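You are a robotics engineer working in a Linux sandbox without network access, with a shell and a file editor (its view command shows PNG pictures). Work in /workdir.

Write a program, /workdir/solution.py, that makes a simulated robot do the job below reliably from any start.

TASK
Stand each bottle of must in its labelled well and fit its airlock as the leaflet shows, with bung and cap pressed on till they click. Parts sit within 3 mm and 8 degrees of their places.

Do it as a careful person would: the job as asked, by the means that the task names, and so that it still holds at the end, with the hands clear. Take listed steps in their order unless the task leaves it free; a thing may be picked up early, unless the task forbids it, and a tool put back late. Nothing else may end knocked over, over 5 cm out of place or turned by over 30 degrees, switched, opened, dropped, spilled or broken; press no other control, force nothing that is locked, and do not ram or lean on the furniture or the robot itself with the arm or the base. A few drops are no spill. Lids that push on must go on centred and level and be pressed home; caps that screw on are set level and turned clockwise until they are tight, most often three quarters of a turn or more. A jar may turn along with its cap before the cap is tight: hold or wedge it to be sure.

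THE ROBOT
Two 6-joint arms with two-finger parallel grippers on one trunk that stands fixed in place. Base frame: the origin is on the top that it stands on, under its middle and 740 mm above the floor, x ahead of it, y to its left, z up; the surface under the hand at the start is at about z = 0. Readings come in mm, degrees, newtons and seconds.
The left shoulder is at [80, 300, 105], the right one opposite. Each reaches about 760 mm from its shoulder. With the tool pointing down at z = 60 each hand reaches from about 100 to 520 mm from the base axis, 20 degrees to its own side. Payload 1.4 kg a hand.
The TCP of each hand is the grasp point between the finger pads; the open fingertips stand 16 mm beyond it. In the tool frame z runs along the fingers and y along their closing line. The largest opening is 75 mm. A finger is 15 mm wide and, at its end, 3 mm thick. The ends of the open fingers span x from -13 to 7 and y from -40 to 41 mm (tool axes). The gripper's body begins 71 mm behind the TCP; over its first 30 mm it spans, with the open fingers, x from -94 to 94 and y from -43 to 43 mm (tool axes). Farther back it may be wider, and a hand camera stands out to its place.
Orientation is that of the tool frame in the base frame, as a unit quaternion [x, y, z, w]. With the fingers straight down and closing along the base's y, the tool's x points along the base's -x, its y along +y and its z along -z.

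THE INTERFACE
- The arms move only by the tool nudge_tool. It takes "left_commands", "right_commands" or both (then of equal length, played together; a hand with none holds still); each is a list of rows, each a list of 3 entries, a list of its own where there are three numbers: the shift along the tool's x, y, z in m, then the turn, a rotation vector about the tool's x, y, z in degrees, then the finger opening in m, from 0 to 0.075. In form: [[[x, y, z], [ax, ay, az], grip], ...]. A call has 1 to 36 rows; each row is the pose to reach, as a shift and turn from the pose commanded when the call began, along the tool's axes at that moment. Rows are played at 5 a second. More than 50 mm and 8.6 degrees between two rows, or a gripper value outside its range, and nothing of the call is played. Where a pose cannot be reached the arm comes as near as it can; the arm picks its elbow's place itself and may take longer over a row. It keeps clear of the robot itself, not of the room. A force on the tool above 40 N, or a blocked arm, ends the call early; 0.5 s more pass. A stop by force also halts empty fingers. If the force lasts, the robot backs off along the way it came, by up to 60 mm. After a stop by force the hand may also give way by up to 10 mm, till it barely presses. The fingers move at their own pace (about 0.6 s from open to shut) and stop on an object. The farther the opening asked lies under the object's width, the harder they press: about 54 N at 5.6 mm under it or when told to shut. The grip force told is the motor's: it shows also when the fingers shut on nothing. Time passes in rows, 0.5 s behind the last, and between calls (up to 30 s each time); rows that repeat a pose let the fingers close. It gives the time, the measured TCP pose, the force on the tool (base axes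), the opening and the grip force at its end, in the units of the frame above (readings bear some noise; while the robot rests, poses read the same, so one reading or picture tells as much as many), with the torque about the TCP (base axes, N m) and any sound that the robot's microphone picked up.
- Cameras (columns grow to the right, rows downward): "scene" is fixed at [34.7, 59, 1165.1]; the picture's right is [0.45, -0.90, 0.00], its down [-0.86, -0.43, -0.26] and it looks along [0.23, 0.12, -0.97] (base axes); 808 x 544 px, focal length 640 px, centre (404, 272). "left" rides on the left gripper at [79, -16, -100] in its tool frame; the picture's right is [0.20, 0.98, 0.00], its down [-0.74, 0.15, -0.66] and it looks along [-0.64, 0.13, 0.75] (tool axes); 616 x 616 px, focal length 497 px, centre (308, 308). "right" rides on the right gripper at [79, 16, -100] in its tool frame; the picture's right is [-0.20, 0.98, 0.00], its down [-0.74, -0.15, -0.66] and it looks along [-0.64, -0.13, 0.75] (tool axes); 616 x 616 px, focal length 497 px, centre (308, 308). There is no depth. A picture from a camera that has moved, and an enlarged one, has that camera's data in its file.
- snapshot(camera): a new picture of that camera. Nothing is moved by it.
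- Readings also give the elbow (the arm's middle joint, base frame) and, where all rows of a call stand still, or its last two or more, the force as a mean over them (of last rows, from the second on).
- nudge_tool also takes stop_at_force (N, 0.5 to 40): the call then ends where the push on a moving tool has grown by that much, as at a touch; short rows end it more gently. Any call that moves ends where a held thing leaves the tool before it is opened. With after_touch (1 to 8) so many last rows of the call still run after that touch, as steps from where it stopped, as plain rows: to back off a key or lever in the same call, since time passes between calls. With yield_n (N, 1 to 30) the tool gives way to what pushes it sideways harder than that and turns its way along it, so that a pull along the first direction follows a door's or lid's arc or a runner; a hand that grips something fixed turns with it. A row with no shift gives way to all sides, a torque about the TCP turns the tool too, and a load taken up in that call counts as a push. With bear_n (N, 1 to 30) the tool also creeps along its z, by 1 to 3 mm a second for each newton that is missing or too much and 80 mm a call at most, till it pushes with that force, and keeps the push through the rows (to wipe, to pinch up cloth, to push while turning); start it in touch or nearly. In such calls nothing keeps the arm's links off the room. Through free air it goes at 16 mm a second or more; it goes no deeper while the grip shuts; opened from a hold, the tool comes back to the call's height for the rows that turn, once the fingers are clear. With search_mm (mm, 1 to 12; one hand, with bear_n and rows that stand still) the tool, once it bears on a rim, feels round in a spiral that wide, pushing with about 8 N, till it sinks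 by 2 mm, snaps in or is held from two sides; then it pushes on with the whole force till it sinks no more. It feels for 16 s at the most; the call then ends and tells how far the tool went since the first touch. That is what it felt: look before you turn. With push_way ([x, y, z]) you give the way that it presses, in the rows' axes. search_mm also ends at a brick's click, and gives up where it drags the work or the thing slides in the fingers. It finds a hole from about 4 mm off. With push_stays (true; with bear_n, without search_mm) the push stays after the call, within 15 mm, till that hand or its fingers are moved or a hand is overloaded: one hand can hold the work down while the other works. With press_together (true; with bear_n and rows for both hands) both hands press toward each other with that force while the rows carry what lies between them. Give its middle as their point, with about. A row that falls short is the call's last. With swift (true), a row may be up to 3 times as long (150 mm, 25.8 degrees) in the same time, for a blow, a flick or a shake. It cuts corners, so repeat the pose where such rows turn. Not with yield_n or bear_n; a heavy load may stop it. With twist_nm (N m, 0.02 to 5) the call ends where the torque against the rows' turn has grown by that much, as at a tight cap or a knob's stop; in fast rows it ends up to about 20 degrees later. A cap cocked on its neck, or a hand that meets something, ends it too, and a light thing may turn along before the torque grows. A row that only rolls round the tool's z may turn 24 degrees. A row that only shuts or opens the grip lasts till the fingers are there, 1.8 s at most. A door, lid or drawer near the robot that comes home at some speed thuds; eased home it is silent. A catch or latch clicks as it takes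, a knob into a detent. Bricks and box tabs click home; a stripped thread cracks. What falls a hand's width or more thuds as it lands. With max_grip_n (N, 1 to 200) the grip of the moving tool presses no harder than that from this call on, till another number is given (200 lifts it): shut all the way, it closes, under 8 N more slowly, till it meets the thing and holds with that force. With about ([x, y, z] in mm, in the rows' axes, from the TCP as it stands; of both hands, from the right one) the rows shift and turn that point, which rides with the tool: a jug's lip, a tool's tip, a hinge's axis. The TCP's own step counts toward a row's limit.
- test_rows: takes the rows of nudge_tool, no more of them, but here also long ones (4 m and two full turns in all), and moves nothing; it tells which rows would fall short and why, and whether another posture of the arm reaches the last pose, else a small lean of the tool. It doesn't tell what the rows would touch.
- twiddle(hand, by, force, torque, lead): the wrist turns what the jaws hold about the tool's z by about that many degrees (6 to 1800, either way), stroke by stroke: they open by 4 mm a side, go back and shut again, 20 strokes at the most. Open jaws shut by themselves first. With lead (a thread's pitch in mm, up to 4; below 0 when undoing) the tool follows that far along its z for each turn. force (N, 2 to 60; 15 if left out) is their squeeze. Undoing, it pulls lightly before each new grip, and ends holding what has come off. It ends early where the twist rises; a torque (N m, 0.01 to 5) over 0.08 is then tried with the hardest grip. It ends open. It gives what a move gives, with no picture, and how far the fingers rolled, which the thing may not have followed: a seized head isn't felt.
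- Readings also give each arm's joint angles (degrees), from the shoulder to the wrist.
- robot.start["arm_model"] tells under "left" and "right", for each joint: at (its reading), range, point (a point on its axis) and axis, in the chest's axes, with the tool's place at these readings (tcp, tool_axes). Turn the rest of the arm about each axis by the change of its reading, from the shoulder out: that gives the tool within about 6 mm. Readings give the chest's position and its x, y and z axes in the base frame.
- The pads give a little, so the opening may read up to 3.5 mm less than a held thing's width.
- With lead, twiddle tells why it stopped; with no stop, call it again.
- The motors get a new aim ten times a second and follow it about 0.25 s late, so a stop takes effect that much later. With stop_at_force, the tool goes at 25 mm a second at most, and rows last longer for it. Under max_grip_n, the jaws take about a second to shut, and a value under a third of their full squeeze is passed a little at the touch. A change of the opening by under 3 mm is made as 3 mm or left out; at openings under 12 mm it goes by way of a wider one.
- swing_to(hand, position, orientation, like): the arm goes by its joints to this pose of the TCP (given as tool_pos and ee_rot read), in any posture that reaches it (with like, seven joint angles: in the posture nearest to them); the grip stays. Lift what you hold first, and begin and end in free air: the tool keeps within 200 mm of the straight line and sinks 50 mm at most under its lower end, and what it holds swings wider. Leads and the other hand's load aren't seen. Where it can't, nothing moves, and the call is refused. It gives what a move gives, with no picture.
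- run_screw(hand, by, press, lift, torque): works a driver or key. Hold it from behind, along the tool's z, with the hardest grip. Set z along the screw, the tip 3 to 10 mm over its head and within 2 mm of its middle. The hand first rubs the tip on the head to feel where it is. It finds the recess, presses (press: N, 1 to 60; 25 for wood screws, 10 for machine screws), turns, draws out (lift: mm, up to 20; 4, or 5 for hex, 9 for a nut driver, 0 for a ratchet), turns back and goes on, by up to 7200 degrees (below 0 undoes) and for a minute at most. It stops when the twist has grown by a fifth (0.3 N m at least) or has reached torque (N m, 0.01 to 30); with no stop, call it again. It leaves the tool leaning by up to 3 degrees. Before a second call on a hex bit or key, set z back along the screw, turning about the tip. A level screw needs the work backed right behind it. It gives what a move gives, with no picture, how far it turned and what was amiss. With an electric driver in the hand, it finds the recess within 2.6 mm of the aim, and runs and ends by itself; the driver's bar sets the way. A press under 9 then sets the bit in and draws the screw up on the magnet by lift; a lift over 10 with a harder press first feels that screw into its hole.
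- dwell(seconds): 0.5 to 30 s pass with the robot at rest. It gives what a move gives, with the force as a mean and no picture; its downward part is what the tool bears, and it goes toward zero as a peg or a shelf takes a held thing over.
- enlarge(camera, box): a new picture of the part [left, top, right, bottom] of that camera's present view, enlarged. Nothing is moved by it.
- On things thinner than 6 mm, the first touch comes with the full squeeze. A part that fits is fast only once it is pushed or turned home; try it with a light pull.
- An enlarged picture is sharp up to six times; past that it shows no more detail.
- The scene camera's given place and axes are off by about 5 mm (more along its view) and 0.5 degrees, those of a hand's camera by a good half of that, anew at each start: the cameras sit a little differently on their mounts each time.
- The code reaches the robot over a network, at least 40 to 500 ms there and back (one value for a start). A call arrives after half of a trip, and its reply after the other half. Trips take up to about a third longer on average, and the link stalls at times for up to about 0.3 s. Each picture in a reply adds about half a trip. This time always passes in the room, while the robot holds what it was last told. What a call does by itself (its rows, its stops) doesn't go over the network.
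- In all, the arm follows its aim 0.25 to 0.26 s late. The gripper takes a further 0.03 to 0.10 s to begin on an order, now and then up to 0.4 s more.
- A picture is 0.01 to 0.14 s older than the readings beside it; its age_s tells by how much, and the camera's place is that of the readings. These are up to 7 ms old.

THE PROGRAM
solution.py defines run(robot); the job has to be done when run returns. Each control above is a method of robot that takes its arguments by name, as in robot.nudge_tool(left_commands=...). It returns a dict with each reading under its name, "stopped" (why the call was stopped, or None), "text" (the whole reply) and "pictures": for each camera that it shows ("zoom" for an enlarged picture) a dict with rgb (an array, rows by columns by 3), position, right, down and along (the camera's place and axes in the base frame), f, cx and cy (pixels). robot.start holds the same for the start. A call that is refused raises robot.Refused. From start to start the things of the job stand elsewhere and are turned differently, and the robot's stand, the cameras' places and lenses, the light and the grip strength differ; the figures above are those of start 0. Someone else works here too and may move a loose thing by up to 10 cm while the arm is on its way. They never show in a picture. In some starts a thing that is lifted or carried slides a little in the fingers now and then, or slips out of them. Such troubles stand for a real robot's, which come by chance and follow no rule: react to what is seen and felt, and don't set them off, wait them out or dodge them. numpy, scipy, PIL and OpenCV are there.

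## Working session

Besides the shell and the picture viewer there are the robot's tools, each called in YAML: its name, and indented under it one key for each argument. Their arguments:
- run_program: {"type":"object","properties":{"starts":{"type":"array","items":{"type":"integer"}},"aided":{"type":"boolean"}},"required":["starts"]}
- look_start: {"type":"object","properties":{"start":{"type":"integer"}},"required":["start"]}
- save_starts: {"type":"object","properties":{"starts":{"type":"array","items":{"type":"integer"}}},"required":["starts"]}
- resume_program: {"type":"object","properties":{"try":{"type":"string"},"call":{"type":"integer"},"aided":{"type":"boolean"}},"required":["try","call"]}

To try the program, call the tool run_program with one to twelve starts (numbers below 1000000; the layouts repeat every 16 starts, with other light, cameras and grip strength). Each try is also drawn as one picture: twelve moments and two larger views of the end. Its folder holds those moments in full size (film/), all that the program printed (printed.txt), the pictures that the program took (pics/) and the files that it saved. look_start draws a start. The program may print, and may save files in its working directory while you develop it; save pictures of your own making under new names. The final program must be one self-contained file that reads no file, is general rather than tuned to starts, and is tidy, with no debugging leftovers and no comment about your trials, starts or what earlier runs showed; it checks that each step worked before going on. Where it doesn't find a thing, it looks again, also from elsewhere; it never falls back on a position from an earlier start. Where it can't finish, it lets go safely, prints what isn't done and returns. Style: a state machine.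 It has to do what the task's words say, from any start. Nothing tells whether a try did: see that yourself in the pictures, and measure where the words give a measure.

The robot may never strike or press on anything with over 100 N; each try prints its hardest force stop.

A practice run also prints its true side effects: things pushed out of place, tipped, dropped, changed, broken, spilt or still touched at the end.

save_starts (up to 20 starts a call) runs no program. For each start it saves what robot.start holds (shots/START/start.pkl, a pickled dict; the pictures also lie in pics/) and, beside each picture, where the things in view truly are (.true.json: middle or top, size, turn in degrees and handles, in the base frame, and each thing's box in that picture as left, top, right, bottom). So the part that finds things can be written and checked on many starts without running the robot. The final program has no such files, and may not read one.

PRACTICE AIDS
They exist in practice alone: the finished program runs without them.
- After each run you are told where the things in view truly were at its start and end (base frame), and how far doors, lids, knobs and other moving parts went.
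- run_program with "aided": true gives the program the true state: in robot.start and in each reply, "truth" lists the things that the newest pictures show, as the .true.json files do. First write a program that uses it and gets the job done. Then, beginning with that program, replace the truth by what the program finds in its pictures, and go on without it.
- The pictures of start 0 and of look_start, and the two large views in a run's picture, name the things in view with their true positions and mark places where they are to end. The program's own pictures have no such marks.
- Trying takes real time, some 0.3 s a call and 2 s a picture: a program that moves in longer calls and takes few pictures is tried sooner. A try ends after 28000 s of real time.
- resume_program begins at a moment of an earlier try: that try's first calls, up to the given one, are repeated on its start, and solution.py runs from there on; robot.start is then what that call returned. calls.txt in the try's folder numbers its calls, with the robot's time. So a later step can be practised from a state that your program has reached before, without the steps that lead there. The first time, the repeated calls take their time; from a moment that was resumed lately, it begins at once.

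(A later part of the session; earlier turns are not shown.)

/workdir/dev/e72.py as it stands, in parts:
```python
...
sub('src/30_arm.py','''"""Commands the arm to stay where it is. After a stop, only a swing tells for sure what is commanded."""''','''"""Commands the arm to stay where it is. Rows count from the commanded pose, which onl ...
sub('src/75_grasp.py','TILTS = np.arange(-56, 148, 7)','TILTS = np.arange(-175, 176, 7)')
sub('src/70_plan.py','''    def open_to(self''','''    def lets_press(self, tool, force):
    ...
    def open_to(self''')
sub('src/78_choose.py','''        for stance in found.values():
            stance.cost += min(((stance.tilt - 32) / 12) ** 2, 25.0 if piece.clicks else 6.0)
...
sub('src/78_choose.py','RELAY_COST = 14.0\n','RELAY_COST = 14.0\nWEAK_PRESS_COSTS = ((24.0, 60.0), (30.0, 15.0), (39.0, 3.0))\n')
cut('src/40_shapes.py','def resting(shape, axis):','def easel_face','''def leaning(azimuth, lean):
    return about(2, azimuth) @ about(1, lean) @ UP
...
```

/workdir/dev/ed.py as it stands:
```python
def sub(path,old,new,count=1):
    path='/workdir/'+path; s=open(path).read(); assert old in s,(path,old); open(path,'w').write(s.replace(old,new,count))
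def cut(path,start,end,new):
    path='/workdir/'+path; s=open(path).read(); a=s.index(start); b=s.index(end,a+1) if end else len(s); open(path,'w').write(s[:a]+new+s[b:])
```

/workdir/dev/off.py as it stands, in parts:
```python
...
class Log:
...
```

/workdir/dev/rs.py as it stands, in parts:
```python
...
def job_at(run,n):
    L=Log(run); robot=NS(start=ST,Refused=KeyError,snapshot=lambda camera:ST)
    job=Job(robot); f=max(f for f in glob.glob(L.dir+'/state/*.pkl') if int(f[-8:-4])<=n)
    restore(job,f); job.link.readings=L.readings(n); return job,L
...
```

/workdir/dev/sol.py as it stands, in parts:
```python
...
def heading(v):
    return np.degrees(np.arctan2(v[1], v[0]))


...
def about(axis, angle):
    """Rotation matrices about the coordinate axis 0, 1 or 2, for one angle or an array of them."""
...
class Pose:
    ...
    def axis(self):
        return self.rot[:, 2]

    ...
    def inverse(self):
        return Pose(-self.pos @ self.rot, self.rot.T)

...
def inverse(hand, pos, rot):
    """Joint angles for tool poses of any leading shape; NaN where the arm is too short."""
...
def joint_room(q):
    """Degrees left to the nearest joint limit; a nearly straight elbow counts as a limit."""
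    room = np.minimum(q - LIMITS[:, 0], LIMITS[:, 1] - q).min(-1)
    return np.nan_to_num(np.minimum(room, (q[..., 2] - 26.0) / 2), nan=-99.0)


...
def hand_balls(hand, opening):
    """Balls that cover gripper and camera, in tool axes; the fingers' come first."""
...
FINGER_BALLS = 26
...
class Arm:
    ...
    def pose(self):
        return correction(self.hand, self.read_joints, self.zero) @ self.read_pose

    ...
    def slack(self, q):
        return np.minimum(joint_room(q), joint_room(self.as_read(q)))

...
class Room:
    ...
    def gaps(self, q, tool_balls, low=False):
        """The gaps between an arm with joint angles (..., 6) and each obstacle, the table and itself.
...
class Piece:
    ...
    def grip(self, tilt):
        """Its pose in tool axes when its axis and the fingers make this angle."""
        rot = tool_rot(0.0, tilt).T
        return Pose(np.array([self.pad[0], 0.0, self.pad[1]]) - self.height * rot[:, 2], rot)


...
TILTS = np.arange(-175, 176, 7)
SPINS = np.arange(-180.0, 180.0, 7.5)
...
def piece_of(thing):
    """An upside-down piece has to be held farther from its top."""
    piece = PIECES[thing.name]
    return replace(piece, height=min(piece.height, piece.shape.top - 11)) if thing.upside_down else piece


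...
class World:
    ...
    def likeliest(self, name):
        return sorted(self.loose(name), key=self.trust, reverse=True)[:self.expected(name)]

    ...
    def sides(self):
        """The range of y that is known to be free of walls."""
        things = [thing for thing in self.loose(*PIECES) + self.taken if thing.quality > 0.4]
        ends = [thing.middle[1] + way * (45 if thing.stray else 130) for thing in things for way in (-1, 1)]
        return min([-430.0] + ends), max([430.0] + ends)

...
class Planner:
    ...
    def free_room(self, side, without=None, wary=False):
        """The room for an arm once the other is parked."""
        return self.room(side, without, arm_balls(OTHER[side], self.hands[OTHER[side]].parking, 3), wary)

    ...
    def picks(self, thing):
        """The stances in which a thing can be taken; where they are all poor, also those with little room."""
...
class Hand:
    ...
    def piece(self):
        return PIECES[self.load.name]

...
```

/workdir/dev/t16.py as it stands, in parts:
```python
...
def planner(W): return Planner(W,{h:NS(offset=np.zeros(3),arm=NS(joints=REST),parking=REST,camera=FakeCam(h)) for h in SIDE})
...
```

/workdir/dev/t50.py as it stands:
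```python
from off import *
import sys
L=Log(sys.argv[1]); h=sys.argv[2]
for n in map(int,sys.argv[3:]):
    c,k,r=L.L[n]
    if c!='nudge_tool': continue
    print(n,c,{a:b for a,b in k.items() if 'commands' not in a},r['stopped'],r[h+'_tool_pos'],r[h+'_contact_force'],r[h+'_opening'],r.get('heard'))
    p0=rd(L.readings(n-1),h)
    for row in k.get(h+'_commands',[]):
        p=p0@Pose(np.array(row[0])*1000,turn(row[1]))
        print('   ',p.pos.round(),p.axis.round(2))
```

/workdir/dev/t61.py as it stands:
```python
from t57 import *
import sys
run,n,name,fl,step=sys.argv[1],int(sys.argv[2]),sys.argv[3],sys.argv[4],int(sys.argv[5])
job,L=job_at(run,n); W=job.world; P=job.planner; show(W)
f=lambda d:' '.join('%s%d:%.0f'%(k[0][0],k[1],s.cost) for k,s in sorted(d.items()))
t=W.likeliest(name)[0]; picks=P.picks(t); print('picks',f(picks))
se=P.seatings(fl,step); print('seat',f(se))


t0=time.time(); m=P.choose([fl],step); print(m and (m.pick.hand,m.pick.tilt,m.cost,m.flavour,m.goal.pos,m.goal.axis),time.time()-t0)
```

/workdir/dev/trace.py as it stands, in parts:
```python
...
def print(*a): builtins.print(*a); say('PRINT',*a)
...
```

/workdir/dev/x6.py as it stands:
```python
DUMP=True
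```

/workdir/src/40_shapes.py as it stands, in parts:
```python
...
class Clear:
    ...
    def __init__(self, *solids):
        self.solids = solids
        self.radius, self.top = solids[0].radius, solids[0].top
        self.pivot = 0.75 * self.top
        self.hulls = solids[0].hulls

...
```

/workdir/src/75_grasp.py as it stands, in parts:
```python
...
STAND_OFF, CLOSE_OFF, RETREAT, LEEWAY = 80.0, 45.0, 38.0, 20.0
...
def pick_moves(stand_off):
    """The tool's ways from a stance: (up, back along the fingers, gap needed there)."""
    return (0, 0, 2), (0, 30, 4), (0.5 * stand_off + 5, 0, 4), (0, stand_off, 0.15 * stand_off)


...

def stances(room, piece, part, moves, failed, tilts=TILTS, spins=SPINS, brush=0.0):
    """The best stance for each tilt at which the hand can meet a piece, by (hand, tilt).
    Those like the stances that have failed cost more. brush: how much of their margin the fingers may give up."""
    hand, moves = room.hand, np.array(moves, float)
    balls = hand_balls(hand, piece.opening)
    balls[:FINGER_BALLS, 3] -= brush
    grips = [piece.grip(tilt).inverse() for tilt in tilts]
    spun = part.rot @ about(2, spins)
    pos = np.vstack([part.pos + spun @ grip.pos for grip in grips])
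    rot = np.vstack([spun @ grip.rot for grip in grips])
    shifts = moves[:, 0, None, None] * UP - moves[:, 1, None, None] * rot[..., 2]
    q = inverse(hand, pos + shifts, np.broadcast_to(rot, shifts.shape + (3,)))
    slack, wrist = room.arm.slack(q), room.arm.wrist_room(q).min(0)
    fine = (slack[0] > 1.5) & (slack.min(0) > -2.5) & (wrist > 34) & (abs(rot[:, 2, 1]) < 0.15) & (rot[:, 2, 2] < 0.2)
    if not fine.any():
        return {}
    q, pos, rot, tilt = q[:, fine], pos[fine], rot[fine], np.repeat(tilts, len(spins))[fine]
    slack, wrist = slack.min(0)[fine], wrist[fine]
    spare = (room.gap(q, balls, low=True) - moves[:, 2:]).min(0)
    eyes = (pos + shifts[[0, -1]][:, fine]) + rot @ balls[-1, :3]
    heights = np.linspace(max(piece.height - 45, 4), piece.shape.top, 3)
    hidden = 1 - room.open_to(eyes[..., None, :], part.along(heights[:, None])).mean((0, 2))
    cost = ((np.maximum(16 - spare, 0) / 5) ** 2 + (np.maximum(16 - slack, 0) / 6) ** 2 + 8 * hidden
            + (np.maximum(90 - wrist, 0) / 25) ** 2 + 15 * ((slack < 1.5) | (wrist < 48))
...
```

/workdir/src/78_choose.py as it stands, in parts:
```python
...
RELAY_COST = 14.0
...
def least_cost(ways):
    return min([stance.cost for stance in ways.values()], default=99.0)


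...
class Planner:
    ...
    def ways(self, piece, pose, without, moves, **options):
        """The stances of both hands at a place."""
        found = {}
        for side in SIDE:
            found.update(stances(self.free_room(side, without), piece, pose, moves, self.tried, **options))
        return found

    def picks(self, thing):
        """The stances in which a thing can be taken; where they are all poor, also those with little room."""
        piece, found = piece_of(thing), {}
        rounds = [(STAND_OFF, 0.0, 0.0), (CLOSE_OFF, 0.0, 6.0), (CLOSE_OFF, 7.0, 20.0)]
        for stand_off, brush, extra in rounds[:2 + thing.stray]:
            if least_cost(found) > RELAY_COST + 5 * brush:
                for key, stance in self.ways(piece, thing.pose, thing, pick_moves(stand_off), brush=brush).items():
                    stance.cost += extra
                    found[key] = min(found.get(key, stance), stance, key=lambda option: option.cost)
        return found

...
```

```bash
cd /workdir; for s in 78 85; do echo == $s; n=$(grep -n 'DROPPED bell' runs/049_start$s/dev.txt | head -1 | cut -d: -f1); tail -n +$n runs/049_start$s/dev.txt | grep -E 'DROPPED|PRINT|MOVE|FOUND|map .*bell~' | cut -c1-170 | head -10; done; for s in 76 85 86; do echo == $s; grep -E 'DROPPED|PRINT|MOVE (bung|cap)|FOUND (bung|cap)' runs/049_start$s/dev.txt | cut -c1-140 | grep -A7 DROPPED | grep -v -E '^--|practice'; done | head -70
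```

```text
== 78
[622] DROPPED bell [ 387. -408.  300.]
[622] PRINT Setback in carry: practice drop of the bell
[630]   map + bell~(534,-552)0.81 - bell(306,-675) missing []
[630]   MOVE bell [ 359. -526.   17.] right tilt 35 cost 0.0+0.1 -> quince [ 314. -298.  178.]
[632]   FOUND bell [-1.9 -1.   1.5] lean [-0.6  1. ] blur 3.3
[668]   MOVE bell [ 439. -317.   17.] right tilt 35 cost 1.5+0.1 -> grape [ 314. -202.  178.]
[670]   FOUND bell [-3.4 -0.4 -1.2] lean [-0.4  0.3] blur 3.3
[715]   MOVE None
[725]   MOVE None
[735]   MOVE None
== 85
[702] DROPPED bell [ 573. -337.  308.]
[702] PRINT Setback in carry: practice drop of the bell
[716]   map + bell~(622,-329)0.80 -  missing []
[724]   MOVE bell [ 319. -235.   17.] right tilt 35 cost 0.3+0.8 -> quince [341. -86. 178.]
[726]   FOUND bell [-1.2  2.   0.7] lean [-0.8 -0.1] blur 3.2
[765]   MOVE bell [ 277. -183.   17.] right tilt 35 cost 0.3+0.8 -> grape [251. -54. 178.]
[767]   FOUND bell [-1.   0.4  1.1] lean [-0.9 -0.6] blur 3.2
[806]   MOVE None
[819]   MOVE None
[831]   MOVE None
== 76
[294] DROPPED bung [413.  47. 276.]
[302]   MOVE bung [476. 376.  14.] left tilt 35 cost 0.0+0.1 -> grape [297. -24. 136.]
[304]   FOUND bung [-1.8  1.  -0.9] lean [ 0.  -0.4] blur 3.4
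[352]   MOVE bung [269. 271.  14.] left tilt 35 cost 0.8+0.2 -> quince [ 305. -120.  136.]
[354]   FOUND bung [-1.4  0.9 -0.4] lean [ 0.1 -0.4] blur 3.2
[393]   MOVE bung [588.  -7.  14.] left tilt -133 cost 2.0+12.6 -> None [530.  18.  23.]
[395]   FOUND bung [-3.8 -1.6  1.7] lean [ 0.4 -0.1] blur 3.3
[729] DROPPED bell [214. -71. 130.]
[832]   MOVE cap [ 375. -254.   12.] right tilt 35 cost 0.0+0.1 -> grape [297. -24. 192.]
[835]   FOUND cap [-2.5  0.4 -0.5] lean [-0.6  0.6] blur 3.2
[878]   MOVE cap [ 304. -254.   12.] right tilt 35 cost 0.4+0.1 -> quince [ 305. -120.  192.]
[880]   FOUND cap [-2.5  0.9 -0.1] lean [-0.5  0.6] blur 3.2
[897] DROPPED cap [ 297. -249.   83.]
[905]   MOVE cap [ 279. -343.   12.] right tilt 35 cost 0.6+0.1 -> quince [ 305. -120.  192.]
[907]   FOUND cap [-2.9 -0.2 -0. ] lean [-0.5  1. ] blur 3.2
[947]   MOVE cap [ 316. -241.   12.] right tilt 35 cost 0.7+0.3 -> plum [290.  71. 192.]
[949]   FOUND cap [-2.6  0.1 -1.3] lean [-0.3  0.7] blur 3.2
[979] PRINT Setback in insert: the cap has not gone in
[1013] PRINT All three airlocks are fitted.
== 85
[282] DROPPED bung [346.  19. 254.]
[292]   MOVE bung [404. 125.  14.] left tilt 35 cost 0.0+0.1 -> plum [161. -21. 136.]
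[294]   FOUND bung [-2.6 -1.  -1.5] lean [-0.1 -0.1] blur 3.3
[299] PRINT Setback in fetch: the bung is not to be seen where it should be
[309]   MOVE bung [321. 132.  14.] left tilt 35 cost 0.0+0.1 -> plum [161. -21. 136.]
[311]   FOUND bung [-2.6 -1.4 -1.4] lean [-0.   0.2] blur 3.3
[355]   MOVE bung [448. 205.  14.] left tilt 35 cost 0.0+0.1 -> quince [341. -86. 136.]
[702] DROPPED bell [ 573. -337.  308.]
[848] PRINT Not done: the plum must lacks: bell, cap; the grape must lacks: cap; the quince must lacks: cap
== 86
[351] DROPPED bung [487. 463. 168.]
[369]   MOVE bung [ 94. 565.  14.] left tilt 28 cost 0.1+0.1 -> plum [346. 283. 136.]
[371]   FOUND bung [-5.7  1.7  4.6] lean [ 0.8 -1.4] blur 3.1
[412]   MOVE bung [472. 255.  14.] left tilt 28 cost 1.6+0.1 -> quince [357.  91. 136.]
[414]   FOUND bung [-2.5 -1.3 -0.7] lean [ 0.2 -0.2] blur 3.3
[468]   MOVE bung [444. 461.  14.] left tilt 154 cost 2.3+6.6 -> None [ 250. -126.   23.]
[471]   FOUND bung [-2.6 -0.1  0.7] lean [0.3 1.2] blur 3.3
[826] DROPPED bell [ 496. -235.  101.]
[954]   MOVE cap [120.   6.  12.] left tilt 35 cost 2.8+0.1 -> plum [346. 283. 192.]
[958]   FOUND cap [-2.9 -3.1  3.7] lean [0.9 1. ] blur 3.1
[1002]   MOVE cap [ 457. -169.   12.] right tilt 42 cost 0.0+1.1 -> quince [357.  91. 192.]
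[1005]   FOUND cap [-0.7  0.6 -0.4] lean [-0.4 -0. ] blur 3.5
[1023] DROPPED cap [407.  -3. 271.]
[1031]   MOVE cap [499.  41.  12.] left tilt 35 cost 1.0+0.1 -> quince [357.  91. 192.]
[1033]   FOUND cap [-2.7 -2.1  2. ] lean [ 0.1 -0.6] blur 3.4
[1033] PRINT Setback in fetch: the cap lies otherwise than it seemed
[1041]   MOVE cap [ 175. -280.   12.] right tilt -7 cost 2.0+0.6 -> None [ 270. -220.    0.]
[1043]   FOUND cap [-4.8 -1.5  0.5] lean [0.6 0.5] blur 3.3
[1073]   MOVE cap [ 270. -221.   12.] left tilt 35 cost 0.0+0.1 -> quince [357.  91. 192.]
```

```bash
cd /workdir/dev; cat > e73.py <<'EOF'
from ed import *
sub('src/40_shapes.py','''        self.radius, self.top = solids[0].radius, solids[0].top
''','''        self.profile, self.radius, self.top = solids[0].profile, solids[0].radius, solids[0].top
''')
EOF
python3 e73.py; cd /workdir; python3 dev/build.py devlog.py trace.py x6.py; cat > dev/t64.py <<'EOF'
from t57 import *
for run,n in (('049_start78',725),('049_start85',819)):
    job,L=job_at(run,n); W=job.world; t=W.likeliest('bell')[0]; print(t.middle,t.pose.axis,'leaflet',W.leaflet.pose.pos,heading(W.leaflet.pose.rot[:,0]),W.sides(),{k:round(s.cost) for k,s in job.planner.picks(t).items()})
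    room=job.planner.free_room('right',t); piece=piece_of(t); out=[]
    for tilt in TILTS:
        for spin in SPINS:
            g=piece.grip(tilt).inverse(); tool=t.pose@Pose(np.zeros(3),about(2,spin))@g; q=inverse('right',tool.pos,tool.rot)
            if np.isfinite(q).all() and joint_room(q)>0 and abs(tool.rot[2,1])<0.5 and tool.axis[2]<0:
                G=room.gaps(q,hand_balls('right',piece.opening),True); out.append((abs(tool.rot[2,1]).round(2),tilt,G.min().round(),G.argmin(),len(G),joint_room(q).round(),q.round()))
    for o in sorted(out,key=lambda o:(o[2]<0,o[0],-o[5]))[:7]: print('  ',*o)
EOF
python3 dev/t64.py | sed 's/np.int64//g; s/np.float64//g'
```

```text
[ 534.11 -552.3     9.5 ] [0.47 0.88 0.  ] leaflet [ 635. -210.   -0.] -90.0 ((-805.6227562925202), 430.0) {}
   0.13 -84 18.0 22 28 4.0 [-29.  62.  33.  77.  96.  89.]
   0.13 105 29.0 26 28 4.0 [-27.  62.  33.  77.  75. -89.]
   0.13 -91 26.0 1 28 3.0 [-32.  63.  33.  77.  89.  86.]
   0.13 -77 8.0 22 28 3.0 [-27.  63.  32.  78. 103.  91.]
   0.13 98 29.0 26 28 3.0 [-24.  63.  32.  77.  82. -86.]
   0.13 112 29.0 26 28 3.0 [-29.  63.  32.  78.  68. -91.]
   0.13 -98 16.0 1 28 2.0 [-34.  65.  30.  78.  81.  84.]
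[ 626.17 -324.09    9.5 ] [0.32 0.95 0.  ] leaflet [ 605. -105.   -0.] -90.0 ((-666.2266932086293), (531.2661245983311)) {}
   0.13 147 -20.0 22 28 8.0 [-14.  64.  41.  60.  34. -81.]
   0.13 154 -32.0 26 28 8.0 [-15.  65.  43.  58.  27. -82.]
   0.13 161 -49.0 26 28 8.0 [-17.  67.  42.  57.  19. -84.]
   0.13 168 -65.0 26 28 7.0 [-18.  71.  40.  58.  12. -86.]
   0.13 -133 -14.0 26 28 6.0 [-17.  70.  38.  63.  47.  93.]
   0.13 -126 -23.0 22 28 6.0 [-15.  68.  37.  65.  55.  94.]
   0.13 140 -23.0 22 28 6.0 [-12.  64.  39.  62.  41. -80.]
```

```bash
cd /workdir/dev; cat > e74.py <<'EOF'
from ed import *
sub('src/75_grasp.py','spins=SPINS, brush=0.0):','spins=SPINS, cramped=False):')
sub('src/75_grasp.py','''    Those like the stances that have failed cost more. brush: how much of their margin the fingers may give up."""''','''    Those like the stances that have failed cost more. cramped: the fingers may give up their margin and come in aslant."""''')
sub('src/75_grasp.py','balls[:FINGER_BALLS, 3] -= brush','balls[:FINGER_BALLS, 3] -= 7.0 * cramped')
sub('src/75_grasp.py','''    fine = (slack[0] > 1.5) & (slack.min(0) > -2.5) & (wrist > 34) & (abs(rot[:, 2, 1]) < 0.15) & (rot[:, 2, 2] < 0.2)
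''','''    fine = (slack[0] > 1.5) & (slack.min(0) > -2.5) & (wrist > 34)
    fine &= (abs(rot[:, 2, 1]) < (0.3 if cramped else 0.15)) & (rot[:, 2, 2] < 0.2)
''')
cut('src/78_choose.py','''        rounds = [(STAND_OFF''','''                    stance.cost += extra''','''        rounds = [(STAND_OFF, False, 0.0), (CLOSE_OFF, False, 6.0), (CLOSE_OFF, True, 20.0)]
        for stand_off, cramped, extra in rounds[:2 + (thing.stray or thing.lying)]:
            if least_cost(found) > RELAY_COST + extra * cramped:
                for key, stance in self.ways(piece, thing.pose, thing, pick_moves(stand_off), cramped=cramped).items():
''')
EOF
python3 e74.py; cd /workdir; python3 dev/build.py devlog.py trace.py x6.py; python3 dev/t61.py 049_start78 725 bell plum 3 | sed 's/np.int64//g; s/np.float64//g; s/array//g' | cut -c1-260
```

```text
   holder(313,-201,19)0.92 rack(446,-522,4)0.96 bell*~90/62(534,-552,9)0.87 cap(407,-95,12)0.95 cap(296,-512,12)0.95 cap(333,-426,12)0.95 []
picks r-105:36 r-98:29 r-91:28 r-84:30 r84:31 r91:28 r98:28 r105:29 r112:29 r119:30 r126:30 r133:33
seat l42:1 l49:2 l56:4 l63:6 l70:6 l77:6 l84:6 l91:6 r21:25 r28:2 r35:0 r42:1 r49:2 r56:4 r63:6 r70:6 r77:6 r84:7 r91:7
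('right', (91), (35.40174248874575), 'plum', ([ 313.21, -105.82,  178.3 ]), ([0., 0., 1.])) 4.84918999671936
```

run_program:
  starts: [88,89,90,91,92,93,94,95]

```text
start 88: the program ran to its end; ended at 1769 s after 1014 calls; force stops 0; side effects: none; picture: runs/050_start88/film.png
truly, at the start (base frame, mm): bottle holder middle [168.0, 0.0, 19.0], turned 85.0 degrees; plum must bottle middle [377.0, 227.0, 71.0], turned -60.0 degrees; airlock cup middle [559.0, -285.0, 32.0], turned 109.0 degrees; airlock bell middle [382.0, -178.0, 17.0], turned 42.0 degrees; grape must bottle middle [443.0, 29.0, 71.0], turned -133.0 degrees; airlock cup middle [501.0, -53.0, 32.0], turned 96.0 degrees; airlock bell middle [271.0, -116.0, 17.0], turned 46.0 degrees; quince must bottle middle [313.0, 60.0, 71.0], turned 154.0 degrees; airlock cup middle [503.0, -267.0, 17.0], turned 142.0 degrees; airlock bell middle [529.0, -468.0, 17.0], turned -164.0 degrees; rubber bung middle [66.0, 77.0, 14.0], turned -54.0 degrees; airlock cap middle [358.0, -509.0, 12.0], turned -51.0 degrees; rubber bung middle [369.0, 145.0, 14.0], turned -62.0 degrees; airlock cap middle [243.0, -245.0, 12.0], turned -67.0 degrees; rubber bung middle [161.0, 226.0, 14.0], turned 173.0 degrees; airlock cap middle [245.0, -497.0, 12.0], turned 53.0 degrees
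truly, at the end (base frame, mm): bottle holder middle [168.0, 0.0, 19.0], turned 85.0 degrees; plum must bottle middle [159.0, -95.0, 81.0], turned -59.0 degrees; airlock cup middle [177.0, 94.0, 176.0], turned -177.0 degrees; grape must bottle middle [167.0, 0.0, 81.0], turned -169.0 degrees; quince must bottle middle [177.0, 95.0, 81.0], turned 98.0 degrees; airlock cup middle [160.0, -95.0, 176.0], turned -44.0 degrees; airlock cap middle [167.0, 0.0, 204.0], turned 54.0 degrees; airlock cap middle [160.0, -95.0, 204.0], turned -45.0 degrees; rubber bung middle [159.0, -95.0, 150.0], turned 76.0 degrees; airlock cap middle [177.0, 94.0, 204.0], turned -166.0 degrees
All three airlocks are fitted.

start 89: the program ran to its end; ended at 431 s after 254 calls; force stops 0; side effects: none; picture: runs/050_start89/film.png
truly, at the start (base frame, mm): bottle holder middle [301.0, 77.0, 19.0], turned 72.0 degrees; plum must bottle middle [428.0, 436.0, 71.0], turned 16.0 degrees; airlock cup middle [386.0, -152.0, 32.0], turned 125.0 degrees; airlock bell middle [434.0, -14.0, 17.0], turned 76.0 degrees; grape must bottle middle [179.0, 319.0, 71.0], turned 89.0 degrees; airlock cup middle [626.0, -254.0, 32.0], turned -172.0 degrees; airlock bell middle [347.0, -218.0, 17.0], turned 135.0 degrees; quince must bottle middle [456.0, 63.0, 71.0], turned 168.0 degrees; airlock cup middle [449.0, -104.0, 32.0], turned -152.0 degrees; rubber bung middle [138.0, -8.0, 14.0], turned 8.0 degrees; airlock cap middle [187.0, -298.0, 12.0], turned -16.0 degrees; airlock cap middle [256.0, -215.0, 12.0], turned -24.0 degrees; rubber bung middle [372.0, 303.0, 14.0], turned 138.0 degrees; airlock cap middle [256.0, -302.0, 12.0], turned -122.0 degrees; airlock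 holder middle [440.0, -320.0, 15.0], turned -90.0 degrees; leaflet middle [675.0, 29.0, 133.0], turned -88.0 degrees
truly, at the end (base frame, mm): bottle holder middle [301.0, 77.0, 19.0], turned 72.0 degrees; plum must bottle middle [428.0, 436.0, 71.0], turned 16.0 degrees; airlock cup middle [386.0, -152.0, 32.0], turned 125.0 degrees; airlock bell middle [434.0, -14.0, 17.0], turned 76.0 degrees; grape must bottle middle [180.0, 322.0, 71.0], turned 89.0 degrees; airlock cup middle [626.0, -254.0, 32.0], turned -172.0 degrees; airlock bell middle [347.0, -218.0, 17.0], turned 135.0 degrees; quince must bottle middle [330.0, 169.0, 81.0], turned -158.0 degrees; airlock cup middle [449.0, -104.0, 32.0], turned -152.0 degrees; airlock bell middle [371.0, -469.0, 17.0], turned 121.0 degrees; rubber bung middle [138.0, -8.0, 14.0], turned 8.0 degrees; airlock cap middle [187.0, -298.0, 12.0], turned -16.0 degrees; rubber bung middle [275.0, 404.0, 14.0], turned -89.0 degrees; airlock cap middle [256.0, -215.0, 12.0], turned -24.0 degrees; rubber bung middle [372.0, 303.0, 14.0], turned 138.0 degrees; airlock cap middle [256.0, -302.0, 12.0], turned -122.0 degrees

Setback in lift_clear: the right arm was stopped: stopped in row 4 (right hand): the arm was blocked; the commanded pose is now the measured one
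Setback in lift_clear: the right arm was stopped: stopped in row 4 (right hand): the arm was blocked; the commanded pose is now the measured one
Setback in lift_clear: the right arm was stopped: stopped in row 4 (right hand): the arm was blocked; the commanded pose is now the measured one
Setback in lift_clear: the right arm was stopped: stopped in row 4 (right hand): the arm was blocked; the commanded pose is now the measured one
Setback in lift_clear: the right arm was stopped: stopped in row 4 (right hand): the arm was blocked; the commanded pose is now the measured one
Setback in lift_clear: the right arm was stopped: stopped in row 4 (right hand): the arm was blocked; the commanded pose is now the measured one
Setback in lift_clear: the right arm was stopped: stopped in row 4 (right hand): the arm was blocked; the commanded pose is now the measured one
Setback in lift_clear: the right arm was stopped: stopped in row 4 (right hand): the arm was blocked; the commanded pose is now the measured one
Setback in lift_clear: the right arm was stopped: stopped in row 4 (right hand): the arm was blocked; the commanded pose is now the measured one
Setback in lift_clear: the right arm was stopped: stopped in row 4 (right hand): the arm was blocked; the commanded pose is now the measured one
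Setback in lift_clear: the right arm was stopped: stopped in row 4 (right hand): the arm was blocked; the commanded pose is now the measured one
Setback in lift_clear: the right arm was stopped: stopped in row 4 (right hand): the arm was blocked; the commanded pose is now the measured one
Setback in lift_clear: the right arm was stopped: stopped in row 4 (right hand): the arm was blocked; the commanded pose is now the measured one
Setback in lift_clear: the right arm was stopped: stopped in row 4 (right hand): the arm was blocked; the commanded pose is now the measured one
Setback in lift_clear: the right arm was stopped: stopped in row 4 (right hand): the arm was blocked; the commanded pose is now the measured one
Setback in lift_clear: the right arm was stopped: stopped in row 4 (right hand): the arm was blocked; the commanded pose is now the measured one
Not done: the plum must lacks: place in its well, bung, cup, bell, cap; the grape must lacks: place in its well, bung, cup, bell, cap; the quince must lacks: bung, cup, bell, cap

start 90: the program ran to its end; ended at 1369 s after 804 calls; force stops 0; side effects: none; picture: runs/050_start90/film.png
truly, at the start (base frame, mm): bottle holder middle [307.0, 204.0, 19.0], turned -89.0 degrees; plum must bottle middle [575.0, 485.0, 71.0], turned 37.0 degrees; airlock cup middle [537.0, -158.0, 32.0], turned 41.0 degrees; airlock bell middle [160.0, 24.0, 17.0], turned -172.0 degrees; grape must bottle middle [177.0, 417.0, 71.0], turned -58.0 degrees; airlock cup middle [161.0, -46.0, 32.0], turned -123.0 degrees; airlock bell middle [471.0, 172.0, 17.0], turned -129.0 degrees; quince must bottle middle [301.0, 561.0, 71.0], turned -50.0 degrees; airlock cup middle [535.0, -264.0, 32.0], turned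 49.0 degrees; airlock bell middle [331.0, -30.0, 17.0], turned -142.0 degrees; rubber bung middle [186.0, 167.0, 14.0], turned -108.0 degrees; airlock cap middle [413.0, 142.0, 12.0], turned 73.0 degrees; rubber bung middle [402.0, 461.0, 14.0], turned -40.0 degrees; airlock cap middle [434.0, 65.0, 12.0], turned 87.0 degrees; rubber bung middle [121.0, 497.0, 14.0], turned -165.0 degrees; airlock cap middle [279.0, -125.0, 12.0], turned 7.0 degrees
truly, at the end (base frame, mm): bottle holder middle [307.0, 204.0, 19.0], turned -89.0 degrees; plum must bottle middle [304.0, 300.0, 81.0], turned 15.0 degrees; grape must bottle middle [307.0, 203.0, 81.0], turned -141.0 degrees; airlock bell middle [308.0, 105.0, 195.0], turned -108.0 degrees; quince must bottle middle [307.0, 105.0, 81.0], turned -134.0 degrees; airlock cup middle [307.0, 106.0, 176.0], turned 106.0 degrees; airlock cap middle [307.0, 106.0, 204.0], turned 139.0 degrees; airlock cap middle [303.0, 299.0, 204.0], turned 166.0 degrees; rubber bung middle [307.0, 105.0, 150.0], turned 64.0 degrees; airlock cap middle [307.0, 204.0, 204.0], turned 50.0 degrees
All three airlocks are fitted.

start 91: the program ran to its end; ended at 1865 s after 909 calls; force stops 0; side effects: none; picture: runs/050_start91/film.png
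truly, at the start (base frame, mm): bottle holder middle [315.0, 1.0, 19.0], turned -96.0 degrees; plum must bottle middle [485.0, 150.0, 71.0], turned 115.0 degrees; airlock cup middle [142.0, -74.0, 32.0], turned 134.0 degrees; airlock bell middle [365.0, -454.0, 17.0], turned -88.0 degrees; grape must bottle middle [573.0, 339.0, 71.0], turned -170.0 degrees; airlock cup middle [417.0, 62.0, 32.0], turned 98.0 degrees; airlock bell middle [184.0, -224.0, 17.0], turned 95.0 degrees; quince must bottle middle [447.0, -87.0, 71.0], turned 89.0 degrees; airlock cup middle [514.0, -207.0, 32.0], turned 178.0 degrees; airlock bell middle [386.0, -180.0, 17.0], turned 58.0 degrees; rubber bung middle [116.0, 146.0, 14.0], turned -118.0 degrees; airlock cap middle [310.0, -262.0, 12.0], turned 44.0 degrees; rubber bung middle [478.0, 272.0, 14.0], turned -142.0 degrees; airlock cap middle [282.0, -359.0, 12.0], turned 50.0 degrees; rubber bung middle [319.0, 217.0, 14.0], turned -47.0 degrees; airlock cap middle [268.0, -471.0, 12.0], turned 61.0 degrees
truly, at the end (base frame, mm): bottle holder middle [315.0, 1.0, 19.0], turned -96.0 degrees; plum must bottle middle [323.0, 94.0, 81.0], turned 99.0 degrees; airlock cup middle [314.0, 1.0, 176.0], turned 165.0 degrees; airlock bell middle [313.0, 0.0, 195.0], turned -9.0 degrees; grape must bottle middle [315.0, 1.0, 81.0], turned 132.0 degrees; airlock cup middle [323.0, 94.0, 176.0], turned 48.0 degrees; airlock bell middle [323.0, 92.0, 195.0], turned 127.0 degrees; quince must bottle middle [306.0, -94.0, 81.0], turned 95.0 degrees; airlock cap middle [314.0, 1.0, 204.0], turned 113.0 degrees; airlock cap middle [306.0, -95.0, 204.0], turned 136.0 degrees; rubber bung middle [323.0, 94.0, 150.0], turned -69.0 degrees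; airlock cap middle [323.0, 94.0, 204.0], turned 173.0 degrees
All three airlocks are fitted.

start 92: the program ran to its end; ended at 1778 s after 865 calls; force stops 0; side effects: none; picture: runs/050_start92/film.png
truly, at the start (base frame, mm): bottle holder middle [294.0, -24.0, 19.0], turned -86.0 degrees; plum must bottle middle [503.0, -3.0, 71.0], turned -56.0 degrees; airlock cup middle [152.0, -146.0, 32.0], turned -50.0 degrees; airlock bell middle [208.0, -76.0, 17.0], turned 70.0 degrees; grape must bottle middle [356.0, 378.0, 71.0], turned -38.0 degrees; airlock cup middle [401.0, -127.0, 32.0], turned 142.0 degrees; airlock bell middle [86.0, -133.0, 17.0], turned 155.0 degrees; quince must bottle middle [504.0, 122.0, 71.0], turned -76.0 degrees; airlock cup middle [367.0, -494.0, 32.0], turned 54.0 degrees; airlock bell middle [504.0, -91.0, 17.0], turned -157.0 degrees; rubber bung middle [399.0, 192.0, 14.0], turned -83.0 degrees; airlock cap middle [275.0, -342.0, 12.0], turned -100.0 degrees; rubber bung middle [473.0, 375.0, 14.0], turned 66.0 degrees; airlock cap middle [371.0, -253.0, 12.0], turned -117.0 degrees; airlock cap middle [300.0, -253.0, 12.0], turned 105.0 degrees; airlock holder middle [440.0, -320.0, 15.0], turned -90.0 degrees
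truly, at the end (base frame, mm): bottle holder middle [294.0, -24.0, 19.0], turned -86.0 degrees; plum must bottle middle [287.0, 71.0, 81.0], turned -64.0 degrees; airlock cup middle [293.0, -24.0, 176.0], turned -29.0 degrees; grape must bottle middle [294.0, -25.0, 81.0], turned -110.0 degrees; airlock cup middle [287.0, 70.0, 176.0], turned -155.0 degrees; airlock bell middle [288.0, 68.0, 195.0], turned -146.0 degrees; quince must bottle middle [299.0, -120.0, 81.0], turned -112.0 degrees; airlock cup middle [298.0, -120.0, 176.0], turned 120.0 degrees; rubber bung middle [299.0, -120.0, 150.0], turned -124.0 degrees; airlock cap middle [287.0, 70.0, 204.0], turned -1.0 degrees; rubber bung middle [294.0, -25.0, 150.0], turned 5.0 degrees; airlock cap middle [293.0, -24.0, 204.0], turned -74.0 degrees; rubber bung middle [287.0, 71.0, 150.0], turned 58.0 degrees; airlock cap middle [298.0, -120.0, 204.0], turned 152.0 degrees
Setback in fetch: the bung is not to be seen where it should be
All three airlocks are fitted.

start 93: the program ran to its end; ended at 1548 s after 856 calls; force stops 0; side effects: none; picture: runs/050_start93/film.png
truly, at the start (base frame, mm): bottle holder middle [295.0, 54.0, 19.0], turned -85.0 degrees; plum must bottle middle [273.0, 397.0, 71.0], turned 60.0 degrees; airlock cup middle [228.0, -206.0, 32.0], turned 74.0 degrees; airlock bell middle [433.0, -438.0, 17.0], turned 47.0 degrees; grape must bottle middle [214.0, 547.0, 71.0], turned 116.0 degrees; airlock cup middle [532.0, 56.0, 32.0], turned 160.0 degrees; airlock bell middle [187.0, -29.0, 17.0], turned 78.0 degrees; quince must bottle middle [496.0, 151.0, 71.0], turned -178.0 degrees; airlock cup middle [160.0, -286.0, 32.0], turned 16.0 degrees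; airlock bell middle [230.0, -128.0, 17.0], turned -96.0 degrees; rubber bung middle [447.0, 247.0, 14.0], turned -147.0 degrees; airlock cap middle [344.0, -141.0, 12.0], turned -104.0 degrees; rubber bung middle [396.0, 95.0, 14.0], turned 159.0 degrees; airlock cap middle [508.0, -76.0, 12.0], turned 89.0 degrees; rubber bung middle [181.0, 211.0, 14.0], turned -28.0 degrees; airlock cap middle [227.0, -483.0, 12.0], turned 72.0 degrees
truly, at the end (base frame, mm): bottle holder middle [295.0, 54.0, 19.0], turned -85.0 degrees; plum must bottle middle [286.0, 149.0, 81.0], turned 6.0 degrees; airlock cup middle [286.0, 149.0, 176.0], turned 116.0 degrees; grape must bottle middle [296.0, 55.0, 81.0], turned 16.0 degrees; airlock cup middle [303.0, -42.0, 176.0], turned 138.0 degrees; quince must bottle middle [303.0, -42.0, 81.0], turned 150.0 degrees; airlock cup middle [297.0, 55.0, 176.0], turned 80.0 degrees; rubber bung middle [286.0, 149.0, 150.0], turned -166.0 degrees; airlock cap middle [297.0, 55.0, 204.0], turned -127.0 degrees; rubber bung middle [296.0, 55.0, 150.0], turned -161.0 degrees; airlock cap middle [286.0, 149.0, 204.0], turned 109.0 degrees; airlock cap middle [303.0, -42.0, 204.0], turned -172.0 degrees
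All three airlocks are fitted.

start 94: the program ran to its end; ended at 1492 s after 789 calls; force stops 0; side effects: none; picture: runs/050_start94/film.png
truly, at the start (base frame, mm): bottle holder middle [310.0, -200.0, 19.0], turned -90.0 degrees; plum must bottle middle [154.0, -209.0, 71.0], turned 58.0 degrees; airlock cup middle [580.0, -492.0, 32.0], turned -35.0 degrees; airlock bell middle [300.0, -671.0, 17.0], turned -154.0 degrees; grape must bottle middle [133.0, 93.0, 71.0], turned 130.0 degrees; airlock cup middle [467.0, -184.0, 32.0], turned -5.0 degrees; airlock bell middle [352.0, -523.0, 17.0], turned -125.0 degrees; quince must bottle middle [436.0, -1.0, 71.0], turned -64.0 degrees; airlock cup middle [472.0, -662.0, 32.0], turned 128.0 degrees; airlock bell middle [433.0, -315.0, 17.0], turned 56.0 degrees; rubber bung middle [122.0, 1.0, 14.0], turned 84.0 degrees; airlock cap middle [404.0, -95.0, 12.0], turned -175.0 degrees; rubber bung middle [580.0, 106.0, 14.0], turned -27.0 degrees; airlock cap middle [291.0, -509.0, 12.0], turned 54.0 degrees; rubber bung middle [206.0, -25.0, 14.0], turned -85.0 degrees; airlock cap middle [333.0, -420.0, 12.0], turned 64.0 degrees
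truly, at the end (base frame, mm): bottle holder middle [310.0, -200.0, 19.0], turned -90.0 degrees; plum must bottle middle [308.0, -104.0, 81.0], turned 76.0 degrees; airlock cup middle [580.0, -492.0, 32.0], turned -35.0 degrees; airlock bell middle [300.0, -671.0, 17.0], turned -154.0 degrees; grape must bottle middle [309.0, -200.0, 81.0], turned 72.0 degrees; airlock cup middle [467.0, -184.0, 32.0], turned -5.0 degrees; airlock bell middle [352.0, -523.0, 17.0], turned -125.0 degrees; quince must bottle middle [392.0, 10.0, 30.0], turned -144.0 degrees; airlock cup middle [472.0, -662.0, 32.0], turned 128.0 degrees; airlock bell middle [433.0, -315.0, 17.0], turned 56.0 degrees; rubber bung middle [122.0, 1.0, 14.0], turned 84.0 degrees; airlock cap middle [404.0, -95.0, 12.0], turned -175.0 degrees; rubber bung middle [580.0, 106.0, 14.0], turned -27.0 degrees; airlock cap middle [291.0, -509.0, 12.0], turned 54.0 degrees; rubber bung middle [206.0, -25.0, 14.0], turned -85.0 degrees; airlock cap middle [333.0, -420.0, 12.0], turned 64.0 degrees
Setback in carry: the right arm was stopped: stopped in row 8 (right hand): the held thing left the tool; the commanded pose is now the measured one
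Not done: the plum must lacks: bung, cup, bell, cap; the grape must lacks: bung, cup, bell, cap; the quince must lacks: place in its well, bung, cup, bell, cap

start 95: the program ran to its end; ended at 1811 s after 972 calls; force stops 0; side effects: none; picture: runs/050_start95/film.png
truly, at the start (base frame, mm): bottle holder middle [216.0, 226.0, 19.0], turned -88.0 degrees; plum must bottle middle [352.0, 527.0, 71.0], turned 51.0 degrees; airlock cup middle [443.0, 157.0, 17.0], turned -26.0 degrees; airlock bell middle [400.0, 291.0, 17.0], turned -79.0 degrees; grape must bottle middle [427.0, 806.0, 71.0], turned 49.0 degrees; airlock cup middle [413.0, 53.0, 40.0], turned 142.0 degrees; airlock bell middle [143.0, 21.0, 17.0], turned 22.0 degrees; quince must bottle middle [434.0, 673.0, 71.0], turned 69.0 degrees; airlock cup middle [228.0, -146.0, 32.0], turned 157.0 degrees; airlock bell middle [308.0, -21.0, 17.0], turned 96.0 degrees; rubber bung middle [279.0, 781.0, 14.0], turned -99.0 degrees; airlock cap middle [214.0, -7.0, 12.0], turned -36.0 degrees; rubber bung middle [217.0, 745.0, 14.0], turned 35.0 degrees; airlock cap middle [629.0, 56.0, 12.0], turned 133.0 degrees; rubber bung middle [129.0, 483.0, 14.0], turned 172.0 degrees; airlock cap middle [348.0, 186.0, 12.0], turned -120.0 degrees
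truly, at the end (base frame, mm): bottle holder middle [216.0, 226.0, 19.0], turned -88.0 degrees; plum must bottle middle [213.0, 323.0, 81.0], turned 35.0 degrees; airlock cup middle [220.0, 130.0, 176.0], turned -97.0 degrees; grape must bottle middle [216.0, 225.0, 81.0], turned -16.0 degrees; airlock cup middle [216.0, 224.0, 176.0], turned -150.0 degrees; quince must bottle middle [220.0, 130.0, 81.0], turned -21.0 degrees; rubber bung middle [216.0, 225.0, 150.0], turned 180.0 degrees; airlock cap middle [220.0, 130.0, 204.0], turned -55.0 degrees; airlock cap middle [213.0, 322.0, 204.0], turned 167.0 degrees; rubber bung middle [220.0, 130.0, 150.0], turned 101.0 degrees; airlock cap middle [216.0, 224.0, 204.0], turned -130.0 degrees
Setback in insert: the cap has not gone in
All three airlocks are fitted.
```

```bash
cd /workdir; grep -E 'PRINT|MOVE|STATE|text:' runs/050_start89/dev.txt | cut -c1-190 | awk -F'[][]' '$2>=130' | head -24; cat > dev/t60.py <<'EOF'
from off import *
import sys
L=Log(sys.argv[1]); h=sys.argv[2]
for n in range(int(sys.argv[3]),int(sys.argv[4])):
    c,k,r=L.L.get(n,(0,0,{}))
    if 'left_tool_pos' in r: print(n,c[:5],[a[0] for a in k if 'comm' in a],len(k.get(h+'_commands',[])),r[h+'_tool_pos'],np.delete(r[h+'_joint angles'],2),r[h+'_contact_force'],r[h+'_opening'],r[h+'_grasp_force'],(r['stopped'] or '')[:60],r.get('heard') or '')
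EOF
echo; grep -E 'PRINT|MOVE|STATE|text:|shut|fit' runs/050_start94/dev.txt | cut -c1-190 | grep -B12 -A12 'left the tool' | head -50
```

```text
[139]   MOVE quince [463.  62.  71.] left tilt 35 cost 3.5+0.1 -> quince [330. 170.  10.]
[139] STATE fetch t=231
[154] STATE carry t=270
[157] STATE insert t=283
[167] STATE centre t=297
[173] STATE release t=306
[176] STATE verify t=310
[178] STATE choose t=317
[188]   MOVE grape [183. 319.  71.] right tilt 77 cost 0.9+6.0 -> grape [301.  78.  10.]
[188] STATE fetch t=317
[207]    text: stopped in row 5 (right hand): the arm was blocked; the commanded pose is now the measured one ['stopped in row 5 (right hand): the arm was blocked; the commanded pose is now 
[208] PRINT Setback in fetch: the right arm was stopped: stopped in row 5 (right hand): the arm was blocked; the commanded pose is now the measured one
[208] STATE lift_clear t=361
[209]    text: stopped in row 4 (right hand): the arm was blocked; the commanded pose is now the measured one ['stopped in row 4 (right hand): the arm was blocked; the commanded pose is now 
[210] PRINT Setback in lift_clear: the right arm was stopped: stopped in row 4 (right hand): the arm was blocked; the commanded pose is now the measured one
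[210] STATE lift_clear t=364
[211]    text: stopped in row 4 (right hand): the arm was blocked; the commanded pose is now the measured one ['stopped in row 4 (right hand): the arm was blocked; the commanded pose is now 
[212] PRINT Setback in lift_clear: the right arm was stopped: stopped in row 4 (right hand): the arm was blocked; the commanded pose is now the measured one
[212] STATE lift_clear t=366
[213]    text: stopped in row 4 (right hand): the arm was blocked; the commanded pose is now the measured one ['stopped in row 4 (right hand): the arm was blocked; the commanded pose is now 
[214] PRINT Setback in lift_clear: the right arm was stopped: stopped in row 4 (right hand): the arm was blocked; the commanded pose is now the measured one
[214] STATE lift_clear t=369
[215]    text: stopped in row 4 (right hand): the arm was blocked; the commanded pose is now the measured one ['stopped in row 4 (right hand): the arm was blocked; the commanded pose is now 
[216] PRINT Setback in lift_clear: the right arm was stopped: stopped in row 4 (right hand): the arm was blocked; the commanded pose is now the measured one

[200]     fit ~BOTTLE s0.73 v1.00 at [ 313.1 -105.5  100.7] lean [0.4 0.5] moved 2.5 0.6
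[200]     fit HOLDER s1.00 v0.11 at [ 313.6 -201.    37.8] lean [-0.1  0.8] moved 0.1 0.0
[201] STATE choose t=393
[211]   MOVE quince [441.  -3.  71.] right tilt 35 cost 0.0+0.1 -> quince [ 313. -299.   10.]
[211] STATE fetch t=393
[214]     fit BOTTLE s0.75 v0.68 at [437.6   2.2 108.8] lean [-0.4 -0.8] moved 7.0 0.9
[219]     fit BOTTLE s0.76 v0.72 at [436.2   2.4 109.3] lean [-0.4 -0.9] moved 1.5 0.1
[224]     fit BOTTLE s0.71 v0.74 at [436.2   1.5 108.7] lean [-0.2 -0.7] moved 1.0 0.2
[226]     fit BOTTLE s0.70 v0.74 at [436.1   1.6 108.8] lean [-0.4 -0.7] moved 0.2 0.1
[228]   shut 32.4 59.1 lever [-3.02 -0.    2.5 ]
[231]     fit BOTTLE s0.72 v0.67 at [436.3   0.6 158.1] lean [-0.8 -1.1] moved 0.5 0.2
[231] STATE carry t=441
[232]    text: stopped in row 8 (right hand): the held thing left the tool; the commanded pose is now the measured one ['stopped in row 8 (right hand): the held thing left the tool; the comm
[233] PRINT Setback in carry: the right arm was stopped: stopped in row 8 (right hand): the held thing left the tool; the commanded pose is now the measured one
[233] STATE back_off t=446
[236] STATE choose t=454
[246] STATE search t=454
[338] STATE choose t=664
[348] STATE search t=664
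[428] STATE choose t=829
[438]   MOVE None
[438] STATE search t=829
[524] STATE choose t=1019
[534]   MOVE None
[534] STATE search t=1019
[619] STATE choose t=1196
```

```bash
cd /workdir; python3 dev/t60.py 050_start89 right 200 216; python3 dev/t60.py 050_start94 right 226 236; python3 dev/t50.py 050_start89 right 207 | head -8; grep -h 'left the tool' runs/0*/dev.txt | grep -c PRINT; for f in $(grep -l 'PRINT.*left the tool' runs/0*/dev.txt); do echo $f $(grep -E 'MOVE|PRINT.*left the tool' $f | grep -B1 'left the tool' | grep -v '^--' | awk '/MOVE/{n=$3} /PRINT/{print n, $5, $13}' | tr '\n' ';'); done
```

```text
200 nudge ['r'] 5 [172.5, 326.1, 158.2] [ 72.5  37.8  82.3 -19.1  57.3 -12.7] [-0.7, -3.2, 0.0] 51.1 0.0  
202 nudge ['r'] 5 [172.0, 326.6, 160.1] [ 72.4  37.9  82.3 -19.6  57.  -12.7] [-0.8, -1.8, 0.0] 51.1 0.1  
203 nudge ['r'] 5 [172.0, 326.2, 159.8] [ 72.4  37.9  82.3 -19.4  56.9 -12.7] [-0.8, -2.6, 0.1] 51.1 0.1  
205 nudge ['r'] 2 [171.5, 326.3, 159.8] [ 72.5  37.9  82.2 -19.4  57.  -12.7] [0.0, -1.9, 0.3] 32.0 53.4  
206 nudge ['r'] 4 [171.5, 326.4, 159.8] [ 72.5  37.9  82.2 -19.4  57.  -12.7] [0.5, -1.9, 0.0] 32.0 53.0  
207 nudge ['r'] 5 [171.8, 326.4, 160.2] [ 72.4  37.8  82.2 -19.4  57.  -12.7] [-0.1, -0.8, 0.2] 32.0 53.0 stopped in row 5 (right hand): the arm was blocked; the comm 
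208 swing [] 0 [172.5, 326.5, 161.4] [ 72.4  37.8  82.1 -19.4  57.  -12.9] [0.0, 0.8, -3.2] 32.0 52.8  
209 nudge ['r'] 4 [172.3, 326.3, 160.4] [ 72.4  37.8  82.2 -19.4  57.  -12.7] [-0.8, -1.7, -0.9] 32.0 52.9 stopped in row 4 (right hand): the arm was blocked; the comm 
210 swing [] 0 [173.0, 326.6, 161.5] [ 72.4  37.8  82.1 -19.4  57.  -12.9] [-0.1, 0.9, -4.5] 32.0 52.7  
211 nudge ['r'] 4 [173.0, 326.2, 160.3] [ 72.3  37.8  82.2 -19.4  57.  -12.7] [-1.0, -2.1, 0.3] 32.0 52.7 stopped in row 4 (right hand): the arm was blocked; the comm 
212 swing [] 0 [173.4, 326.4, 161.6] [ 72.3  37.8  82.1 -19.3  57.  -12.9] [-0.1, 0.0, -4.1] 32.0 52.6  
213 nudge ['r'] 4 [172.9, 326.3, 160.2] [ 72.3  37.8  82.2 -19.4  56.9 -12.7] [-0.4, -2.2, 0.4] 32.0 53.0 stopped in row 4 (right hand): the arm was blocked; the comm 
214 swing [] 0 [173.3, 326.7, 161.6] [ 72.3  37.8  82.1 -19.3  57.  -12.9] [0.8, 0.4, -4.5] 32.0 52.4  
215 nudge ['r'] 4 [172.9, 326.4, 160.2] [ 72.3  37.8  82.2 -19.4  56.9 -12.7] [0.0, -1.2, 0.4] 32.0 53.6 stopped in row 4 (right hand): the arm was blocked; the comm 
227 nudge ['r'] 2 [427.1, 10.4, 152.8] [41.4 19.6 81.6 39.  95.8  9.5] [-0.2, -0.6, -0.8] 32.4 59.5  
228 nudge ['r'] 4 [427.1, 10.5, 152.8] [41.4 19.6 81.6 39.  95.8  9.5] [-0.3, 0.3, 0.6] 32.4 59.1  
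229 nudge ['r'] 4 [427.7, 10.7, 154.4] [41.4 19.5 81.5 39.  95.9  9.5] [-0.7, -0.5, -3.0] 32.4 59.2  
230 nudge ['r'] 9 [426.6, 9.5, 202.1] [41.3 20.3 69.6 49.6 95.8  9.4] [-1.6, -1.5, -5.1] 32.4 59.0  
232 nudge ['r'] 36 [440.6, -127.2, 268.0] [25.3  7.3 71.9 57.  94.1  7. ] [-0.1, -0.4, -1.0] 0.0 41.8 stopped in row 8 (right hand): the held thing left the tool; 
233 swing [] 0 [444.3, -125.9, 272.7] [25.3  7.4 71.5 56.1 94.2  6.9] [-1.2, -0.8, -2.5] 0.0 41.9  
234 nudge ['r'] 2 [447.9, -124.3, 276.3] [25.3  7.3 71.3 55.  94.1  6.9] [1.7, 1.0, -0.2] 51.1 0.1  
235 nudge ['r'] 2 [447.9, -124.3, 276.5] [25.3  7.3 71.3 55.  94.1  6.9] [0.3, 0.0, -0.5] 51.1 0.1  
207 nudge_tool {} stopped in row 5 (right hand): the arm was blocked; the commanded pose is now the measured one [171.8, 326.4, 160.2] [-0.1, -0.8, 0.2] 32.0 None
    [170. 328. 188.] [-0.27  0.96 -0.09]
    [169. 330. 215.] [-0.28  0.96 -0.03]
    [169. 330. 215.] [-0.28  0.96 -0.03]
    [169. 330. 215.] [-0.28  0.96 -0.03]
    [169. 330. 215.] [-0.28  0.96 -0.03]
8
runs/034_start61/dev.txt bung lay_down: row;
runs/042_start66/dev.txt bell carry: row;
runs/042_start68/dev.txt plum fetch: row;
runs/042_start71/dev.txt quince fetch: row;
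runs/049_start85/dev.txt bung fetch: row;
runs/049_start86/dev.txt bung lay_down: row;
runs/050_start89/dev.txt quince fetch: row;
runs/050_start94/dev.txt quince carry: row;
```

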